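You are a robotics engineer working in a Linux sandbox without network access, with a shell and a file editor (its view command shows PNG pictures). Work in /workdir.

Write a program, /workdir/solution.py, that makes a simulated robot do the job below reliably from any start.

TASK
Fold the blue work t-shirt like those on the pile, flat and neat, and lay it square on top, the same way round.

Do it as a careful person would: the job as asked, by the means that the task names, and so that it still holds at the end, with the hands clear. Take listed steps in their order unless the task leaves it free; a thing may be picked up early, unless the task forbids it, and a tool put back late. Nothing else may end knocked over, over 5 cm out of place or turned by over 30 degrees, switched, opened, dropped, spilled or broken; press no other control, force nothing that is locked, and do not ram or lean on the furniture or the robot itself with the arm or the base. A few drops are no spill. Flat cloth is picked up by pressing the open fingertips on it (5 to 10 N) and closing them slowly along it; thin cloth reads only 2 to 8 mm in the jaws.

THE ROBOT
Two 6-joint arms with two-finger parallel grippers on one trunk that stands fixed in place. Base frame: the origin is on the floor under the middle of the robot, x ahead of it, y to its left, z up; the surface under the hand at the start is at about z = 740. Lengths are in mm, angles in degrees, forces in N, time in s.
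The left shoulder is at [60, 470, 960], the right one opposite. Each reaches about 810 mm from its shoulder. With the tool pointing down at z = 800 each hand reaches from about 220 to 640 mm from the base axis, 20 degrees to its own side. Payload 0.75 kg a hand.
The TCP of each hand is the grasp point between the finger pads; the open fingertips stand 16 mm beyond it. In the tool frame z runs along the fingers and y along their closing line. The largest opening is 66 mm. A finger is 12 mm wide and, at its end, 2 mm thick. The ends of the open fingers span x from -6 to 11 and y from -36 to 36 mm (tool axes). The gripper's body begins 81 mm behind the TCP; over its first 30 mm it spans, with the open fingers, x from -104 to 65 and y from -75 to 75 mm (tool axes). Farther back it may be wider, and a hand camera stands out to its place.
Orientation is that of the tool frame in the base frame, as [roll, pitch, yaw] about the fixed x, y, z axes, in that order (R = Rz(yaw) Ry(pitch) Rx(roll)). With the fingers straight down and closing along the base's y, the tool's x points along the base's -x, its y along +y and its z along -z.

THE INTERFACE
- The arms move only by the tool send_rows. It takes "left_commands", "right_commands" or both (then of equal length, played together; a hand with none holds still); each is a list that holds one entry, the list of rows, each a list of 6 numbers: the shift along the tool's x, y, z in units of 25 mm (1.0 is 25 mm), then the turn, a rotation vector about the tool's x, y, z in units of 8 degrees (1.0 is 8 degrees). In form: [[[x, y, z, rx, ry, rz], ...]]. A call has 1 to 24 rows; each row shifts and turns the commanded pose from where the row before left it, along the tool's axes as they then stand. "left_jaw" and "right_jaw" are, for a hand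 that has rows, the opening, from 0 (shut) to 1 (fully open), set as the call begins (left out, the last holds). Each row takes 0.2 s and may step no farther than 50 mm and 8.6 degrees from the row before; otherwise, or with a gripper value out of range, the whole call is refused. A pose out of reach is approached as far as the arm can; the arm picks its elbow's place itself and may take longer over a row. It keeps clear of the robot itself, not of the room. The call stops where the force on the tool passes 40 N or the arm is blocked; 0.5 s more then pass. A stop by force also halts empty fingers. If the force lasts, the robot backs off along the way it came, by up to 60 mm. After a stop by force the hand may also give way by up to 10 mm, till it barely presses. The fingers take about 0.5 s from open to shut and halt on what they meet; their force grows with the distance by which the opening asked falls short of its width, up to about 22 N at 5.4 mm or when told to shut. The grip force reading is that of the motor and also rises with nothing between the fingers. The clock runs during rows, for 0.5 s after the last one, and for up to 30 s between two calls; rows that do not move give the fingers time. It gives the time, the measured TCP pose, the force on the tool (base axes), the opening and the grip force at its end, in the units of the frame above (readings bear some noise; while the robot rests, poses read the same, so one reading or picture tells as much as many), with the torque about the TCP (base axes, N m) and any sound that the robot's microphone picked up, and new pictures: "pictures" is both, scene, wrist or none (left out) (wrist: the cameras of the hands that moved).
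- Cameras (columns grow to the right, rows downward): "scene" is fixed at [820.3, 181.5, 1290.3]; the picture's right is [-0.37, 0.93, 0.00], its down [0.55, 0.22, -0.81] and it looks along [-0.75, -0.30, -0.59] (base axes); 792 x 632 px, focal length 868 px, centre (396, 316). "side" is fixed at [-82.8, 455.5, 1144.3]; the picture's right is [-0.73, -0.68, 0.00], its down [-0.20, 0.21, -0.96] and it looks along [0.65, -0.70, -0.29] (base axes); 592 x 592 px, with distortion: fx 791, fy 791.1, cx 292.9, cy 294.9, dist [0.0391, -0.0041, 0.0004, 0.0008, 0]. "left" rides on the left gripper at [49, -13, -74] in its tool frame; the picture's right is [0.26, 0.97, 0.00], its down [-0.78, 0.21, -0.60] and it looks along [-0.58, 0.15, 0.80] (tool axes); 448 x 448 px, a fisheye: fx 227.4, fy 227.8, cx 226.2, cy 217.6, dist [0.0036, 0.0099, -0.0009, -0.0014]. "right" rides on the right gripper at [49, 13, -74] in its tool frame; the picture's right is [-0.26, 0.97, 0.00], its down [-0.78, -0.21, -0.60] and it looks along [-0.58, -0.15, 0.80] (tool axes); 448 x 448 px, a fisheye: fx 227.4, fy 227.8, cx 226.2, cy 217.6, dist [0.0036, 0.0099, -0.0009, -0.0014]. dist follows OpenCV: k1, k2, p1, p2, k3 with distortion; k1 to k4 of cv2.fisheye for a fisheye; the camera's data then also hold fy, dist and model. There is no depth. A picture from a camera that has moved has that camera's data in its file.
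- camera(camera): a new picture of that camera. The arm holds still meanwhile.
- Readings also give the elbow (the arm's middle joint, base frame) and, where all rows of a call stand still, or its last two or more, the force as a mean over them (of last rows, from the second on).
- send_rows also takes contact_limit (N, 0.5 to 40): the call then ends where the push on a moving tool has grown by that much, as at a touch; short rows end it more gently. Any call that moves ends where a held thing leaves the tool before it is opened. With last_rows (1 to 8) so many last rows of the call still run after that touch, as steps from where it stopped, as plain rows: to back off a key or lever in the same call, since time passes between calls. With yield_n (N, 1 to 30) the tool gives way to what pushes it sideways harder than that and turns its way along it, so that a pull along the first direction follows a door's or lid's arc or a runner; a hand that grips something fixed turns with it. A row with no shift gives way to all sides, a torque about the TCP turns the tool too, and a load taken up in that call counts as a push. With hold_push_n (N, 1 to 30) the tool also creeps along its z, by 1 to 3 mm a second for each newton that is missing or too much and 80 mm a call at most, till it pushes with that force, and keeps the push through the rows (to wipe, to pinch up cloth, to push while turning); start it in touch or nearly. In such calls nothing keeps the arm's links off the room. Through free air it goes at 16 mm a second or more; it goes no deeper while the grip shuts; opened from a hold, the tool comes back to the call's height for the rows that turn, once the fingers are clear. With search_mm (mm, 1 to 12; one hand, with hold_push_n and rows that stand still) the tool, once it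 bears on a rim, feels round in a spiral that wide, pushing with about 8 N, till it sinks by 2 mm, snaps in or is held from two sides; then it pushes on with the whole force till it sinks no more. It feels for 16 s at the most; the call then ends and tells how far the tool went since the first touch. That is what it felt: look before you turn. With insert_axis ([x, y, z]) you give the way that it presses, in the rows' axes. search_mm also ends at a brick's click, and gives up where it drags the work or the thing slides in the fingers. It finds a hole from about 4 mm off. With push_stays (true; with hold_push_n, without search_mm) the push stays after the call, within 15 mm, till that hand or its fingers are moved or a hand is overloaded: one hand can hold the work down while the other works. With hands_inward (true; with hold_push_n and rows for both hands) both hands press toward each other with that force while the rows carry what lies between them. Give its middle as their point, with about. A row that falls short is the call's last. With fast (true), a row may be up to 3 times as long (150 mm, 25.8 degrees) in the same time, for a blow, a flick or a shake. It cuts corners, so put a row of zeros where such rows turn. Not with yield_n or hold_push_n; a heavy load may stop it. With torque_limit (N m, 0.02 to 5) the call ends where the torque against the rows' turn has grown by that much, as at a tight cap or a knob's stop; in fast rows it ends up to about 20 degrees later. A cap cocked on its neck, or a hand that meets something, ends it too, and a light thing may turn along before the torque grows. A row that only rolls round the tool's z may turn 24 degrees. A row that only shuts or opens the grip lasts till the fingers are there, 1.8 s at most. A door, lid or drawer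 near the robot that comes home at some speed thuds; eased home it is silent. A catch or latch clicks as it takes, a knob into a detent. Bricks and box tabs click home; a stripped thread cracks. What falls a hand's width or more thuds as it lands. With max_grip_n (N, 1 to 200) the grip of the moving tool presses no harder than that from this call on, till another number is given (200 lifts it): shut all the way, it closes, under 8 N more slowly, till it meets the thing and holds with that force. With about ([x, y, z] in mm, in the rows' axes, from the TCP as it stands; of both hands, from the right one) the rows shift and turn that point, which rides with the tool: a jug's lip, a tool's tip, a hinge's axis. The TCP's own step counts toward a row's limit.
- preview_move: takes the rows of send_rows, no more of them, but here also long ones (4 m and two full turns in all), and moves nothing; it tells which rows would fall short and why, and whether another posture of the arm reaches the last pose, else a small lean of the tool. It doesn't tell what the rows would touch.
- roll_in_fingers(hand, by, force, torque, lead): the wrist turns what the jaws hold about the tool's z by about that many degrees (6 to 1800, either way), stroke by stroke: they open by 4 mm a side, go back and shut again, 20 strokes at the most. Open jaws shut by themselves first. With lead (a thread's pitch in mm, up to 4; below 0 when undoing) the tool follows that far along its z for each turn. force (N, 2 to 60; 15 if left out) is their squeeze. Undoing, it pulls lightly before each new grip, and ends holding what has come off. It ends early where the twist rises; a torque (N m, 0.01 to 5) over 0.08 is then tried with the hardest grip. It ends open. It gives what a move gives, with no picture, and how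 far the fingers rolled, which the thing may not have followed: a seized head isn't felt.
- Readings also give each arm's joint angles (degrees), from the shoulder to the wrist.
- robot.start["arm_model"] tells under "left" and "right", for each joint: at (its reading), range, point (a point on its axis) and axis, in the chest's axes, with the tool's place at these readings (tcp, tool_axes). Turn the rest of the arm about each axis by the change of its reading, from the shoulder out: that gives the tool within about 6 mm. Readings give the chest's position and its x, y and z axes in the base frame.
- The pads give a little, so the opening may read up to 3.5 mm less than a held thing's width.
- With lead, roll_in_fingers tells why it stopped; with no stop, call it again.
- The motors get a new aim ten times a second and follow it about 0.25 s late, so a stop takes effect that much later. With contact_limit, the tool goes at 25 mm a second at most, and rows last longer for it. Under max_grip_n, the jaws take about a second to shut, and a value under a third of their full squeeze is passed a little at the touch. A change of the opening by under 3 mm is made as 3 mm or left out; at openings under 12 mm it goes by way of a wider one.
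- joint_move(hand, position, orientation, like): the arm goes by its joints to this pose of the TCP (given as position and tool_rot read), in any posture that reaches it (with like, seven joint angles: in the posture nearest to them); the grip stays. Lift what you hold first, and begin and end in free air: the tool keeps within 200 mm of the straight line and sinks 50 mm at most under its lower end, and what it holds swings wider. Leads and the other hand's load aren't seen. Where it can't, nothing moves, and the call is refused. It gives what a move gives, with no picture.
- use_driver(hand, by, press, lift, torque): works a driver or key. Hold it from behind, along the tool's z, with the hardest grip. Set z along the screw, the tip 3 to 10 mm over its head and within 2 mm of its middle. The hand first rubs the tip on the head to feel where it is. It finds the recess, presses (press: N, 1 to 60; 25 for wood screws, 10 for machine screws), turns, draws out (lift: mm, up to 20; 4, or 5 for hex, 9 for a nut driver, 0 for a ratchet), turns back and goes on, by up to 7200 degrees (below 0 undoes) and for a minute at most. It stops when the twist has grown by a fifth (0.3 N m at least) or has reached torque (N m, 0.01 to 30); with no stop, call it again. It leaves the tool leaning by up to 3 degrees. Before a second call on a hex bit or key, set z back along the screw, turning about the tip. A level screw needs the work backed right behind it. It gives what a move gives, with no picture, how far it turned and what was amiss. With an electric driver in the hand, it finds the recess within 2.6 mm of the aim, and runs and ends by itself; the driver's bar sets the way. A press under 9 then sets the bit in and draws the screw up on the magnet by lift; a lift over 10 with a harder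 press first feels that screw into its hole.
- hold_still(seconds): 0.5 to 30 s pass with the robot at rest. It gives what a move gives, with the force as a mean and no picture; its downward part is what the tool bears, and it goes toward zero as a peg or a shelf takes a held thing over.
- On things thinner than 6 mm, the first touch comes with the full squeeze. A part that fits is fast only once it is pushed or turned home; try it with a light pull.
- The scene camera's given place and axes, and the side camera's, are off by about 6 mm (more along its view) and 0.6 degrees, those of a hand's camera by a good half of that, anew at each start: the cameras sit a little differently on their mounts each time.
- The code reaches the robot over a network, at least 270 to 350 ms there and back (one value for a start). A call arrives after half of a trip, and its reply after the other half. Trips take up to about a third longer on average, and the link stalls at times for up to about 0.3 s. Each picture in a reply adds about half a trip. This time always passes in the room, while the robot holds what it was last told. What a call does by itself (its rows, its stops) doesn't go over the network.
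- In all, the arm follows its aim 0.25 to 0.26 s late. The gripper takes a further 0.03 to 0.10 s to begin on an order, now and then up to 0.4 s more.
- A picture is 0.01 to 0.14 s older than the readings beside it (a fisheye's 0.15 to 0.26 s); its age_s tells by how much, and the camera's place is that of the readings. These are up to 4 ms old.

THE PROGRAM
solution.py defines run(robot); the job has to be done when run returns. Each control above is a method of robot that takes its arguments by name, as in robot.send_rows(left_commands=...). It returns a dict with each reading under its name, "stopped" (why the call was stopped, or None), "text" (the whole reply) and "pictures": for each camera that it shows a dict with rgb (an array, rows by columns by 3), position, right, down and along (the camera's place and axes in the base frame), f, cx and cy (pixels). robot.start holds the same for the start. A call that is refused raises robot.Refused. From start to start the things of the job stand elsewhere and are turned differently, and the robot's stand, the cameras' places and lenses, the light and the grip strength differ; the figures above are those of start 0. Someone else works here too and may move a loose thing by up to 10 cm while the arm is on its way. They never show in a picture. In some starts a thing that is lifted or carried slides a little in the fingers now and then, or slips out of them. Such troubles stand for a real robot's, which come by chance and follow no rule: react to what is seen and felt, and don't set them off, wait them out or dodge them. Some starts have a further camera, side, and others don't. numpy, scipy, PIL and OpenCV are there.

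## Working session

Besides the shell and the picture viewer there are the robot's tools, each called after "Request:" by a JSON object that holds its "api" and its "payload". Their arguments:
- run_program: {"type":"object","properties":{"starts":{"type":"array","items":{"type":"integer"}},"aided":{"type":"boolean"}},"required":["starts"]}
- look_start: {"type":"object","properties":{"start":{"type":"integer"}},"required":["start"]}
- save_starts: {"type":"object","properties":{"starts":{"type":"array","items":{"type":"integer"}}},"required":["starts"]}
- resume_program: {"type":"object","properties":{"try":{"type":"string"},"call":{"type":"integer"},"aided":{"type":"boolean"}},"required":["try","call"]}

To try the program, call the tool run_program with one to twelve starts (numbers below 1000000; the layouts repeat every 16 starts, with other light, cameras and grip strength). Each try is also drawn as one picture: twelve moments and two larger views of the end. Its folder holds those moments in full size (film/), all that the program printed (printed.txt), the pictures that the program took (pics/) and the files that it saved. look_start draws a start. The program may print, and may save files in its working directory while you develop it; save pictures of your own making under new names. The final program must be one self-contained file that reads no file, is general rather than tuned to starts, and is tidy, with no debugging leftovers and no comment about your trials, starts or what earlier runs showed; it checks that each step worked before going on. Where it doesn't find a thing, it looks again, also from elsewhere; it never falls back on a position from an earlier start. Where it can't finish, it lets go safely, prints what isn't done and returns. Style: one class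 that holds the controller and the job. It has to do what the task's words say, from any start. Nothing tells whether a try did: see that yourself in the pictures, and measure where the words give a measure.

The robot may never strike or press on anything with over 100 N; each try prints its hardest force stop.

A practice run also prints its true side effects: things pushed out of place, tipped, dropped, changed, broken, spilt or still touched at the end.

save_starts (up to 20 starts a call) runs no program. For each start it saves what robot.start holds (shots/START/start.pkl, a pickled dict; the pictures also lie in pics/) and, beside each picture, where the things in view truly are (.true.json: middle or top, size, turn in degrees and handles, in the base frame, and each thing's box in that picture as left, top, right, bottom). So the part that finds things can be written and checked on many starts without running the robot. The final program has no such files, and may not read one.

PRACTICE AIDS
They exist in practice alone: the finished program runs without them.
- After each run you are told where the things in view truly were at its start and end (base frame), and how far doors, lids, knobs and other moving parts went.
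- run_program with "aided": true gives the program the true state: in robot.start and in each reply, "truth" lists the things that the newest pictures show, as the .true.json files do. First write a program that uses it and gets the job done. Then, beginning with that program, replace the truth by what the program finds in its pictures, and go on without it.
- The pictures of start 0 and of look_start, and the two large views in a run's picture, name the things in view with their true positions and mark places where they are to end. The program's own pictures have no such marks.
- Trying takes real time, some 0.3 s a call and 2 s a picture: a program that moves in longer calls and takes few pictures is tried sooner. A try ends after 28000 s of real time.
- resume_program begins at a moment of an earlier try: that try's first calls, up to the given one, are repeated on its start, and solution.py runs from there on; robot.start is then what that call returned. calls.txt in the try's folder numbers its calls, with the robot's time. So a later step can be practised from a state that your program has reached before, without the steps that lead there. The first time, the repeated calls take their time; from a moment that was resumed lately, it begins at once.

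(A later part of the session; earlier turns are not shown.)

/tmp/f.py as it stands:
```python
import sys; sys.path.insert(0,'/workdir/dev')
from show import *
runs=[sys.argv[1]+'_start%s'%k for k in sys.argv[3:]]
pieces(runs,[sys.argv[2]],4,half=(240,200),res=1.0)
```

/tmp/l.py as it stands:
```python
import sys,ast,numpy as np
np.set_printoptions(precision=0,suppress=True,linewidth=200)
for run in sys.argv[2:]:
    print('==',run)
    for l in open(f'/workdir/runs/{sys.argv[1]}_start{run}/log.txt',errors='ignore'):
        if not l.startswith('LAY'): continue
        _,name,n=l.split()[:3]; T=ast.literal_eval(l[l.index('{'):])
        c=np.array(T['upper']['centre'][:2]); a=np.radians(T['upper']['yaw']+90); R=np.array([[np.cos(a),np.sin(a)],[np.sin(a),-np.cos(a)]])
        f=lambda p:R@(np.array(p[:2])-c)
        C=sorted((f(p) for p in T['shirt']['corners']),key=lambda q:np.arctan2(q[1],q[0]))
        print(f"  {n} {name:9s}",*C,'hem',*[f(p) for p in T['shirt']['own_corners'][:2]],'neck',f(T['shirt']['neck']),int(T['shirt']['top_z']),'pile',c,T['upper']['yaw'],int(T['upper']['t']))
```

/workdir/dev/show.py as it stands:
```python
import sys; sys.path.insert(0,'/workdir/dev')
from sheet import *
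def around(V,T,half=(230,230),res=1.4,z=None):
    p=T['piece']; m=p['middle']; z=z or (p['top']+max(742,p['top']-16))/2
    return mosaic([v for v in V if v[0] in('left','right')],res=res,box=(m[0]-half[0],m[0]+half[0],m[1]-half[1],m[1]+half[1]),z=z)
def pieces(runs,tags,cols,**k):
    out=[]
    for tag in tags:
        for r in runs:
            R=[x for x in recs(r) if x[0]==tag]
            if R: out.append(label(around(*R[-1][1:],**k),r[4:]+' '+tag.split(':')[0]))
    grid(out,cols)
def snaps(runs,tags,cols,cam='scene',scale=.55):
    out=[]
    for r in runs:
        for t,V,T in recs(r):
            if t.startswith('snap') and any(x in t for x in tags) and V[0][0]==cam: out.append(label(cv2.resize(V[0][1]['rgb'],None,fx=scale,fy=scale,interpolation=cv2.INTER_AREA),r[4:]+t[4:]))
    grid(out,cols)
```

```bash
cd /workdir; K="29 16 28 23 24 17 20 21 26 19 18 27"; grep -h "^V " $(for k in $K; do echo runs/028_start$k/log.txt; done) | tr '\n' ' '; sed -i 's/print(f"  {n} {name:9s}",/print(f"  {name:12s} sum {C[3][1]-C[3][0]:.0f}",/' /tmp/l.py; python3 /tmp/l.py 028 $K; python3 /tmp/f.py 028 "check_fold:folded shirt" $K; grep "NOTE checked\|NOTE unmoved" runs/028_start*/log.txt | grep checked
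```

```text
V C 8 V B 12 V C 8 V C 1 V C 8 V A 6 V A 14 V F 11 V B 12 V F 2 V E 10 V E 3 == 29
  laid         sum 267 [-183. -122.] [ 146. -138.] [165. 138.] [-177.   90.] hem [104. -48.] [108.  32.] neck [174.  -3.] 831 pile [411. -34.] -89.0 167
  released     sum 266 [-176. -138.] [ 157. -137.] [166. 137.] [-176.   90.] hem [105. -49.] [108.  30.] neck [175.  -4.] 829 pile [411. -34.] -89.0 178
  pat45_-112   sum 266 [-175. -146.] [ 156. -137.] [166. 137.] [-176.   90.] hem [105. -49.] [108.  30.] neck [175.  -4.] 829 pile [411. -34.] -89.0 183
  pat45_68     sum 268 [-175. -146.] [ 156. -136.] [166. 137.] [-176.   92.] hem [105. -49.] [108.  30.] neck [175.  -4.] 820 pile [411. -34.] -89.0 187
  pat45_93     sum 268 [-175. -146.] [ 156. -136.] [166. 137.] [-166.  102.] hem [105. -48.] [108.  30.] neck [175.  -3.] 817 pile [411. -34.] -89.0 190
  pat45_116    sum 269 [-175. -146.] [ 156. -136.] [166. 137.] [-167.  102.] hem [105. -48.] [108.  30.] neck [175.  -3.] 817 pile [411. -34.] -89.0 193
  pat150_110   sum 268 [-175. -146.] [ 134. -156.] [166. 138.] [-166.  102.] hem [105. -48.] [108.  30.] neck [175.  -1.] 816 pile [411. -34.] -89.0 197
  pat255_110   sum 268 [-175. -146.] [ 134. -156.] [164. 140.] [-166.  102.] hem [105. -48.] [108.  30.] neck [174.   1.] 816 pile [411. -34.] -89.0 201
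  end          sum 284 [-177. -133.] [ 148. -128.] [160. 157.] [-169.  115.] hem [103. -32.] [106.  47.] neck [172.  16.] 816 pile [ 428. -426.] -89.0 268
== 16
  laid         sum 313 [-166. -132.] [ 149. -142.] [148. 136.] [-185.  128.] hem [117. -57.] [94. 37.] neck [164.   3.] 832 pile [410. -36.] -89.0 209
  released     sum 309 [-168. -146.] [ 153. -160.] [142. 138.] [-183.  126.] hem [118. -58.] [95. 35.] neck [167.  -4.] 837 pile [410. -36.] -89.0 220
  pat45_-110   sum 310 [-170. -157.] [ 153. -160.] [142. 138.] [-183.  127.] hem [118. -58.] [95. 35.] neck [167.  -4.] 826 pile [410. -36.] -89.0 226
  pat45_69     sum 309 [-171. -157.] [ 153. -160.] [142. 138.] [-182.  127.] hem [118. -58.] [95. 35.] neck [167.  -4.] 821 pile [410. -36.] -89.0 230
  pat45_94     sum 312 [-171. -157.] [ 153. -160.] [150. 131.] [-181.  131.] hem [118. -58.] [95. 35.] neck [167.  -4.] 818 pile [410. -36.] -89.0 233
  pat45_117    sum 317 [-171. -156.] [ 153. -160.] [150. 131.] [-184.  133.] hem [118. -58.] [95. 35.] neck [167.  -4.] 818 pile [410. -36.] -89.0 236
  pat150_111   sum 317 [-171. -156.] [ 153. -160.] [150. 131.] [-183.  134.] hem [118. -58.] [95. 35.] neck [167.  -4.] 818 pile [410. -36.] -89.0 239
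  pat255_111   sum 317 [-171. -156.] [ 153. -160.] [149. 131.] [-183.  134.] hem [118. -58.] [95. 36.] neck [167.  -3.] 818 pile [410. -36.] -89.0 243
  end          sum 320 [-171. -154.] [ 152. -160.] [141. 140.] [-183.  137.] hem [118. -57.] [96. 36.] neck [169.  -2.] 817 pile [ 448. -531.] -88.0 310
== 28
  laid         sum 295 [-180. -113.] [ 144. -130.] [141. 148.] [-153.  142.] hem [123. -45.] [97. 23.] neck [162.   8.] 833 pile [419. -38.] -90.0 213
  released     sum 295 [-170. -140.] [ 149. -140.] [141. 148.] [-153.  142.] hem [123. -45.] [97. 23.] neck [162.   7.] 832 pile [419. -38.] -90.0 225
  pat45_-110   sum 295 [-183. -129.] [ 149. -140.] [141. 148.] [-153.  142.] hem [123. -45.] [97. 23.] neck [162.   7.] 832 pile [419. -38.] -90.0 231
  pat45_68     sum 294 [-183. -129.] [ 148. -140.] [141. 148.] [-151.  143.] hem [123. -44.] [96. 24.] neck [162.   7.] 822 pile [419. -38.] -90.0 235
  pat45_93     sum 295 [-183. -129.] [ 148. -139.] [140. 148.] [-151.  144.] hem [122. -44.] [96. 24.] neck [161.   8.] 816 pile [419. -38.] -90.0 238
  pat45_116    sum 295 [-183. -129.] [ 148. -139.] [140. 149.] [-151.  144.] hem [122. -44.] [96. 24.] neck [161.   8.] 816 pile [419. -38.] -90.0 241
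  pat150_110   sum 295 [-183. -129.] [ 148. -137.] [140. 149.] [-151.  144.] hem [122. -43.] [96. 24.] neck [160.  10.] 815 pile [419. -38.] -90.0 245
  pat255_110   sum 295 [-183. -129.] [ 148. -137.] [137. 151.] [-151.  144.] hem [122. -43.] [96. 24.] neck [159.  11.] 815 pile [419. -38.] -90.0 248
  end          sum 306 [-186. -119.] [ 145. -128.] [136. 158.] [-184.  122.] hem [120. -35.] [93. 33.] neck [157.  18.] 815 pile [ 549. -488.] -89.0 315
== 23
  laid         sum 301 [-165. -116.] [ 163. -102.] [131. 150.] [-162.  138.] hem [142. -64.] [89. 20.] neck [160.   8.] 837 pile [413. -38.] -89.0 211
  released     sum 301 [-161. -127.] [ 149. -128.] [131. 151.] [-162.  138.] hem [142. -64.] [89. 21.] neck [161.   8.] 836 pile [413. -37.] -89.0 218
  pat45_-109   sum 302 [-154. -139.] [ 148. -129.] [131. 151.] [-162.  139.] hem [142. -64.] [89. 21.] neck [161.   8.] 836 pile [413. -37.] -89.0 223
  pat45_68     sum 302 [-154. -139.] [ 148. -128.] [131. 151.] [-162.  139.] hem [142. -64.] [89. 21.] neck [161.   8.] 831 pile [413. -37.] -89.0 227
  pat45_93     sum 304 [-154. -139.] [ 148. -128.] [131. 151.] [-166.  137.] hem [142. -64.] [89. 21.] neck [161.   8.] 823 pile [413. -37.] -89.0 230
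  pat45_116    sum 306 [-154. -139.] [ 144. -134.] [131. 151.] [-166.  139.] hem [142. -64.] [89. 21.] neck [161.   9.] 820 pile [413. -37.] -89.0 233
  pat150_110   sum 307 [-154. -139.] [ 144. -134.] [130. 152.] [-166.  140.] hem [142. -64.] [89. 22.] neck [161.   9.] 820 pile [413. -37.] -89.0 236
  pat255_110   sum 307 [-154. -138.] [ 144. -133.] [127. 154.] [-166.  140.] hem [142. -64.] [89. 22.] neck [159.  12.] 820 pile [413. -37.] -89.0 240
  end          sum 312 [-154. -132.] [ 144. -128.] [129. 159.] [-166.  146.] hem [142. -59.] [88. 26.] neck [160.  15.] 820 pile [ 471. -574.] -90.0 308
== 24
  laid         sum 305 [-172. -122.] [ 142. -130.] [142. 160.] [-198.  107.] hem [126. -63.] [92. 37.] neck [160.   2.] 827 pile [423. -36.] -88.0 219
  released     sum 307 [-169. -136.] [ 143. -146.] [142. 160.] [-198.  109.] hem [127. -62.] [92. 37.] neck [160.  -0.] 822 pile [423. -36.] -88.0 231
  pat45_-111   sum 307 [-173. -137.] [ 143. -146.] [142. 160.] [-198.  109.] hem [127. -62.] [92. 37.] neck [160.  -0.] 822 pile [423. -36.] -88.0 237
  pat45_69     sum 309 [-173. -137.] [ 143. -145.] [142. 160.] [-199.  110.] hem [127. -62.] [92. 37.] neck [160.  -0.] 818 pile [423. -36.] -88.0 241
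  pat45_94     sum 311 [-173. -138.] [ 143. -145.] [142. 160.] [-199.  112.] hem [127. -62.] [92. 37.] neck [160.  -0.] 813 pile [423. -36.] -88.0 244
  pat45_117    sum 312 [-173. -138.] [ 143. -145.] [142. 160.] [-200.  112.] hem [127. -62.] [92. 37.] neck [160.   1.] 812 pile [423. -36.] -88.0 247
  pat150_111   sum 311 [-173. -137.] [ 143. -145.] [142. 160.] [-199.  112.] hem [127. -62.] [92. 37.] neck [160.   1.] 813 pile [423. -36.] -88.0 251
  pat255_111   sum 311 [-173. -137.] [ 143. -145.] [141. 160.] [-199.  112.] hem [127. -62.] [92. 37.] neck [160.   1.] 813 pile [423. -36.] -88.0 255
  end          sum 467 [162. 323.] [144. 626.] [-195.  561.] [-155.  312.] hem [142. 405.] [101. 503.] neck [172. 469.] 812 pile [423. -36.] -88.0 255
== 17
  laid         sum 303 [-173. -126.] [ 145. -138.] [142. 159.] [-180.  123.] hem [137. -47.] [120.  50.] neck [162.   2.] 817 pile [406. -43.] -90.0 212
  released     sum 303 [-173. -132.] [ 146. -147.] [142. 159.] [-179.  124.] hem [137. -47.] [120.  49.] neck [162.   0.] 817 pile [406. -42.] -90.0 223
  pat45_-114   sum 303 [-171. -138.] [ 146. -147.] [142. 159.] [-179.  124.] hem [137. -47.] [120.  49.] neck [163.   0.] 817 pile [406. -42.] -90.0 229
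  pat45_68     sum 305 [-171. -138.] [ 146. -147.] [142. 159.] [-181.  124.] hem [137. -47.] [120.  49.] neck [163.   1.] 812 pile [406. -42.] -90.0 233
  pat45_93     sum 305 [-171. -138.] [ 146. -147.] [142. 159.] [-181.  124.] hem [137. -47.] [120.  49.] neck [163.   1.] 809 pile [406. -42.] -90.0 236
  pat45_116    sum 306 [-171. -138.] [ 146. -146.] [142. 159.] [-181.  125.] hem [137. -47.] [120.  49.] neck [162.   1.] 809 pile [406. -42.] -90.0 239
  pat150_110   sum 306 [-171. -138.] [ 146. -145.] [142. 160.] [-181.  125.] hem [137. -47.] [120.  49.] neck [162.   2.] 809 pile [406. -42.] -90.0 243
  pat255_110   sum 306 [-171. -138.] [ 146. -145.] [142. 160.] [-181.  125.] hem [137. -47.] [120.  49.] neck [162.   2.] 809 pile [406. -42.] -90.0 246
  end          sum 318 [-172. -128.] [ 146. -134.] [141. 170.] [-183.  135.] hem [136. -36.] [118.  60.] neck [162.  13.] 809 pile [ 467. -609.] -88.0 315
== 20
  laid         sum 275 [-170. -120.] [ 152. -131.] [146. 145.] [-178.   97.] hem [128. -50.] [98. 25.] neck [170.  10.] 835 pile [404. -37.] -88.0 216
  released     sum 275 [-170. -129.] [ 156. -139.] [138. 152.] [-178.   98.] hem [129. -47.] [99. 26.] neck [171.   9.] 833 pile [404. -36.] -88.0 223
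  pat45_-109   sum 275 [-170. -140.] [ 156. -139.] [138. 152.] [-178.   98.] hem [129. -47.] [99. 26.] neck [171.   9.] 833 pile [404. -36.] -88.0 228
  pat45_66     sum 278 [-170. -140.] [ 156. -138.] [139. 152.] [-178.  101.] hem [129. -47.] [99. 26.] neck [171.   9.] 826 pile [404. -36.] -88.0 232
  pat45_91     sum 278 [-170. -140.] [ 156. -138.] [139. 153.] [-176.  102.] hem [129. -47.] [99. 26.] neck [171.   9.] 820 pile [404. -36.] -88.0 235
  pat45_114    sum 285 [-170. -140.] [ 156. -138.] [146. 145.] [-178.  107.] hem [129. -46.] [99. 26.] neck [171.   9.] 819 pile [404. -36.] -88.0 238
  pat150_108   sum 284 [-170. -140.] [ 156. -138.] [146. 145.] [-177.  107.] hem [128. -46.] [99. 26.] neck [171.  10.] 820 pile [404. -36.] -88.0 241
  pat255_108   sum 284 [-170. -140.] [ 156. -137.] [138. 153.] [-177.  107.] hem [128. -46.] [99. 26.] neck [171.  10.] 820 pile [404. -36.] -88.0 245
  end          sum 305 [-173. -121.] [ 154. -118.] [146. 163.] [-178.  127.] hem [127. -26.] [97. 46.] neck [169.  29.] 820 pile [ 484. -532.] -90.0 329
== 21
  laid         sum 289 [-173. -127.] [ 144. -129.] [137. 132.] [-174.  115.] hem [119. -55.] [91. 28.] neck [158.   2.] 827 pile [422. -42.] -88.0 214
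  released     sum 288 [-168. -141.] [ 148. -145.] [139. 130.] [-174.  114.] hem [121. -55.] [90. 27.] neck [160.   1.] 825 pile [422. -42.] -88.0 225
  pat45_-114   sum 288 [-170. -146.] [ 148. -145.] [139. 130.] [-174.  114.] hem [121. -55.] [90. 27.] neck [160.   1.] 825 pile [422. -42.] -88.0 230
  pat45_70     sum 292 [-170. -146.] [ 148. -144.] [139. 130.] [-173.  119.] hem [121. -55.] [90. 27.] neck [160.   1.] 822 pile [422. -42.] -88.0 235
  pat45_95     sum 293 [-171. -146.] [ 148. -144.] [139. 130.] [-173.  120.] hem [121. -55.] [90. 27.] neck [160.   1.] 820 pile [422. -42.] -88.0 238
  pat45_118    sum 292 [-171. -146.] [ 148. -144.] [139. 130.] [-172.  120.] hem [121. -55.] [90. 27.] neck [160.   1.] 819 pile [422. -42.] -88.0 241
  pat150_112   sum 293 [-171. -146.] [ 148. -144.] [139. 130.] [-172.  121.] hem [121. -54.] [90. 27.] neck [160.   2.] 819 pile [422. -42.] -88.0 244
  pat255_112   sum 293 [-171. -146.] [ 148. -143.] [139. 131.] [-172.  121.] hem [121. -54.] [90. 28.] neck [160.   3.] 819 pile [422. -42.] -88.0 248
  end          sum 318 [-173. -126.] [ 145. -123.] [136. 150.] [-176.  142.] hem [119. -33.] [87. 48.] neck [158.  22.] 818 pile [ 504. -618.] -90.0 334
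== 26
  laid         sum 290 [-178. -115.] [ 154. -123.] [144. 160.] [-186.  104.] hem [124. -50.] [110.  31.] neck [170.  14.] 831 pile [410. -40.] -90.0 200
  released     sum 292 [-170. -134.] [ 157. -131.] [144. 161.] [-186.  106.] hem [125. -48.] [110.  33.] neck [170.  15.] 830 pile [410. -39.] -90.0 213
  pat45_-111   sum 292 [-171. -139.] [ 157. -131.] [144. 161.] [-186.  106.] hem [125. -48.] [110.  33.] neck [170.  15.] 830 pile [410. -39.] -90.0 218
  pat45_68     sum 297 [-171. -139.] [ 157. -131.] [144. 161.] [-185.  112.] hem [125. -48.] [110.  33.] neck [170.  15.] 820 pile [410. -39.] -90.0 222
  pat45_93     sum 301 [-171. -139.] [ 157. -129.] [144. 161.] [-187.  114.] hem [125. -48.] [110.  33.] neck [171.  15.] 815 pile [410. -39.] -90.0 225
  pat45_116    sum 302 [-171. -139.] [ 157. -129.] [144. 161.] [-188.  114.] hem [125. -48.] [110.  33.] neck [171.  15.] 815 pile [410. -39.] -90.0 228
  pat150_110   sum 302 [-171. -139.] [ 157. -129.] [144. 161.] [-188.  114.] hem [125. -48.] [110.  33.] neck [171.  15.] 815 pile [410. -39.] -90.0 231
  pat255_110   sum 302 [-171. -139.] [ 157. -128.] [144. 161.] [-188.  114.] hem [125. -48.] [110.  33.] neck [171.  16.] 815 pile [410. -39.] -90.0 235
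  end          sum 314 [-174. -126.] [ 154. -120.] [144. 169.] [-188.  126.] hem [122. -39.] [109.  42.] neck [169.  24.] 815 pile [ 437. -474.] -91.0 283
== 19
  laid         sum 277 [-160. -123.] [ 151. -133.] [150. 147.] [-179.   98.] hem [135. -38.] [137.  40.] neck [173.   7.] 823 pile [415. -38.] -89.0 214
  released     sum 276 [-159. -128.] [ 154. -145.] [147. 149.] [-177.   99.] hem [137. -40.] [138.  38.] neck [174.   3.] 822 pile [415. -37.] -89.0 225
  pat45_-110   sum 276 [-160. -131.] [ 154. -145.] [151. 145.] [-177.   99.] hem [137. -40.] [138.  39.] neck [174.   3.] 822 pile [415. -37.] -89.0 230
  pat45_69     sum 280 [-160. -131.] [ 154. -144.] [151. 145.] [-178.  102.] hem [137. -40.] [138.  39.] neck [174.   3.] 817 pile [415. -37.] -89.0 234
  pat45_94     sum 283 [-160. -131.] [ 154. -144.] [151. 145.] [-178.  105.] hem [137. -40.] [138.  39.] neck [174.   4.] 817 pile [415. -37.] -89.0 237
  pat45_117    sum 286 [-160. -131.] [ 154. -144.] [151. 145.] [-178.  108.] hem [137. -40.] [138.  39.] neck [174.   4.] 817 pile [415. -37.] -89.0 240
  pat150_111   sum 286 [-160. -131.] [ 154. -143.] [151. 146.] [-177.  109.] hem [137. -39.] [138.  39.] neck [174.   5.] 817 pile [415. -37.] -89.0 244
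  pat255_111   sum 286 [-160. -131.] [ 154. -142.] [146. 152.] [-177.  109.] hem [137. -39.] [138.  39.] neck [173.   6.] 817 pile [415. -37.] -89.0 247
  end          sum 302 [-163. -117.] [ 151. -130.] [146. 166.] [-179.  123.] hem [134. -26.] [137.  52.] neck [171.  18.] 817 pile [ 462. -575.] -86.0 333
== 18
  laid         sum 285 [-174. -118.] [ 145. -132.] [150. 139.] [-169.  116.] hem [138. -45.] [121.  39.] neck [164.  -0.] 826 pile [406. -34.] -89.0 196
  released     sum 284 [-164. -137.] [ 140. -149.] [152. 137.] [-168.  116.] hem [139. -47.] [122.  37.] neck [165.  -3.] 819 pile [406. -34.] -89.0 207
  pat45_-111   sum 284 [-166. -142.] [ 140. -149.] [152. 137.] [-168.  116.] hem [139. -47.] [122.  37.] neck [165.  -3.] 815 pile [406. -34.] -89.0 212
  pat45_69     sum 285 [-166. -142.] [ 140. -149.] [152. 137.] [-168.  117.] hem [139. -47.] [122.  37.] neck [165.  -3.] 814 pile [406. -34.] -89.0 216
  pat45_94     sum 283 [-166. -142.] [ 140. -149.] [152. 138.] [-165.  118.] hem [139. -47.] [122.  37.] neck [165.  -3.] 814 pile [406. -34.] -89.0 219
  pat45_117    sum 283 [-166. -142.] [ 140. -149.] [152. 138.] [-164.  119.] hem [139. -47.] [123.  37.] neck [166.  -3.] 814 pile [406. -34.] -89.0 222
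  pat150_111   sum 285 [-166. -142.] [ 140. -148.] [152. 138.] [-165.  120.] hem [139. -47.] [122.  37.] neck [165.  -2.] 813 pile [406. -34.] -89.0 226
  pat255_111   sum 285 [-166. -142.] [ 141. -147.] [151. 139.] [-165.  120.] hem [139. -47.] [122.  38.] neck [164.  -0.] 812 pile [406. -34.] -89.0 229
  end          sum 299 [-165. -126.] [ 141. -131.] [152. 153.] [-164.  135.] hem [140. -31.] [123.  53.] neck [166.  14.] 812 pile [ 452. -518.] -88.0 297
== 27
  laid         sum 282 [-170. -125.] [ 145. -142.] [151. 144.] [-168.  113.] hem [137. -41.] [135.  35.] neck [166.  -1.] 829 pile [418. -54.] -87.0 208
  released     sum 282 [-168. -129.] [ 150. -148.] [152. 143.] [-167.  114.] hem [138. -42.] [135.  34.] neck [167.  -2.] 826 pile [418. -54.] -87.0 214
  pat45_-111   sum 282 [-170. -131.] [ 150. -148.] [152. 143.] [-167.  114.] hem [138. -42.] [135.  34.] neck [167.  -2.] 826 pile [418. -54.] -87.0 220
  pat45_68     sum 282 [-170. -131.] [ 150. -148.] [152. 144.] [-167.  114.] hem [138. -42.] [135.  34.] neck [167.  -1.] 824 pile [418. -54.] -87.0 224
  pat45_93     sum 285 [-170. -131.] [ 150. -148.] [152. 144.] [-167.  117.] hem [138. -42.] [135.  34.] neck [167.  -1.] 821 pile [418. -54.] -87.0 227
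  pat45_116    sum 286 [-170. -131.] [ 150. -148.] [152. 144.] [-167.  118.] hem [138. -42.] [135.  34.] neck [167.  -1.] 817 pile [418. -54.] -87.0 230
  pat150_110   sum 286 [-170. -131.] [ 150. -148.] [151. 144.] [-166.  119.] hem [138. -42.] [135.  34.] neck [167.  -1.] 818 pile [418. -54.] -87.0 234
  pat255_110   sum 286 [-170. -131.] [ 150. -147.] [150. 145.] [-166.  119.] hem [138. -42.] [135.  35.] neck [166.  -0.] 818 pile [418. -54.] -87.0 238
  end          sum 295 [-171. -123.] [ 149. -141.] [150. 153.] [-168.  127.] hem [137. -34.] [135.  42.] neck [166.   7.] 818 pile [ 481. -573.] -85.0 306
runs/028_start16/log.txt:NOTE checked {'beyond': array([ 3.2, 23.5,  1.7,  2.2]), 'offset': array([ 12.9, -13.6]), 'turn': np.float64(0.8)}
runs/028_start17/log.txt:NOTE checked {'beyond': array([-0.1, 10.5, -5.6, 14.3]), 'offset': array([-0.3, -1.9]), 'turn': np.float64(0.2)}
runs/028_start18/log.txt:NOTE checked {'beyond': array([ 1.4, 14.6,  4.4,  7.4]), 'offset': array([ 1.9, -0.2]), 'turn': np.float64(0.8)}
runs/028_start19/log.txt:NOTE checked {'beyond': array([ 0.8, 13.8, 11.3,  8.1]), 'offset': array([12.1, -3.9]), 'turn': np.float64(3.3)}
runs/028_start20/log.txt:NOTE checked {'beyond': array([ 0. , 14.6,  6.5,  7.1]), 'offset': array([ 8.4, -5.2]), 'turn': np.float64(0.6)}
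runs/028_start21/log.txt:NOTE checked {'beyond': array([ 7.4, 16.9, -6. ,  3.5]), 'offset': array([ -2. , -10.8]), 'turn': np.float64(-2.1)}
runs/028_start23/log.txt:NOTE checked {'beyond': array([ 6. , 14.9, -1. , 11.7]), 'offset': array([ 3.8, -7. ]), 'turn': np.float64(-0.8)}
runs/028_start24/log.txt:NOTE checked {'beyond': array([12.1, 12.1,  0.1, 17.1]), 'offset': array([ 1.7, -0.5]), 'turn': np.float64(2.1)}
runs/028_start26/log.txt:NOTE checked {'beyond': array([ 9.6,  6.8,  9.2, 16.6]), 'offset': array([8.2, 7.1]), 'turn': np.float64(0.7)}
runs/028_start27/log.txt:NOTE checked {'beyond': array([-0.9, 14.3,  1.8,  5.7]), 'offset': array([ 8.9, -4.7]), 'turn': np.float64(0.1)}
runs/028_start28/log.txt:NOTE checked {'beyond': array([10.4,  8.3, -1.2, 11.9]), 'offset': array([ 1. , -3.7]), 'turn': np.float64(-2.2)}
runs/028_start29/log.txt:NOTE checked {'beyond': array([ 5.3, 20.8, 15.1,  9.7]), 'offset': array([20.3, -6.3]), 'turn': np.float64(5.0)}
```

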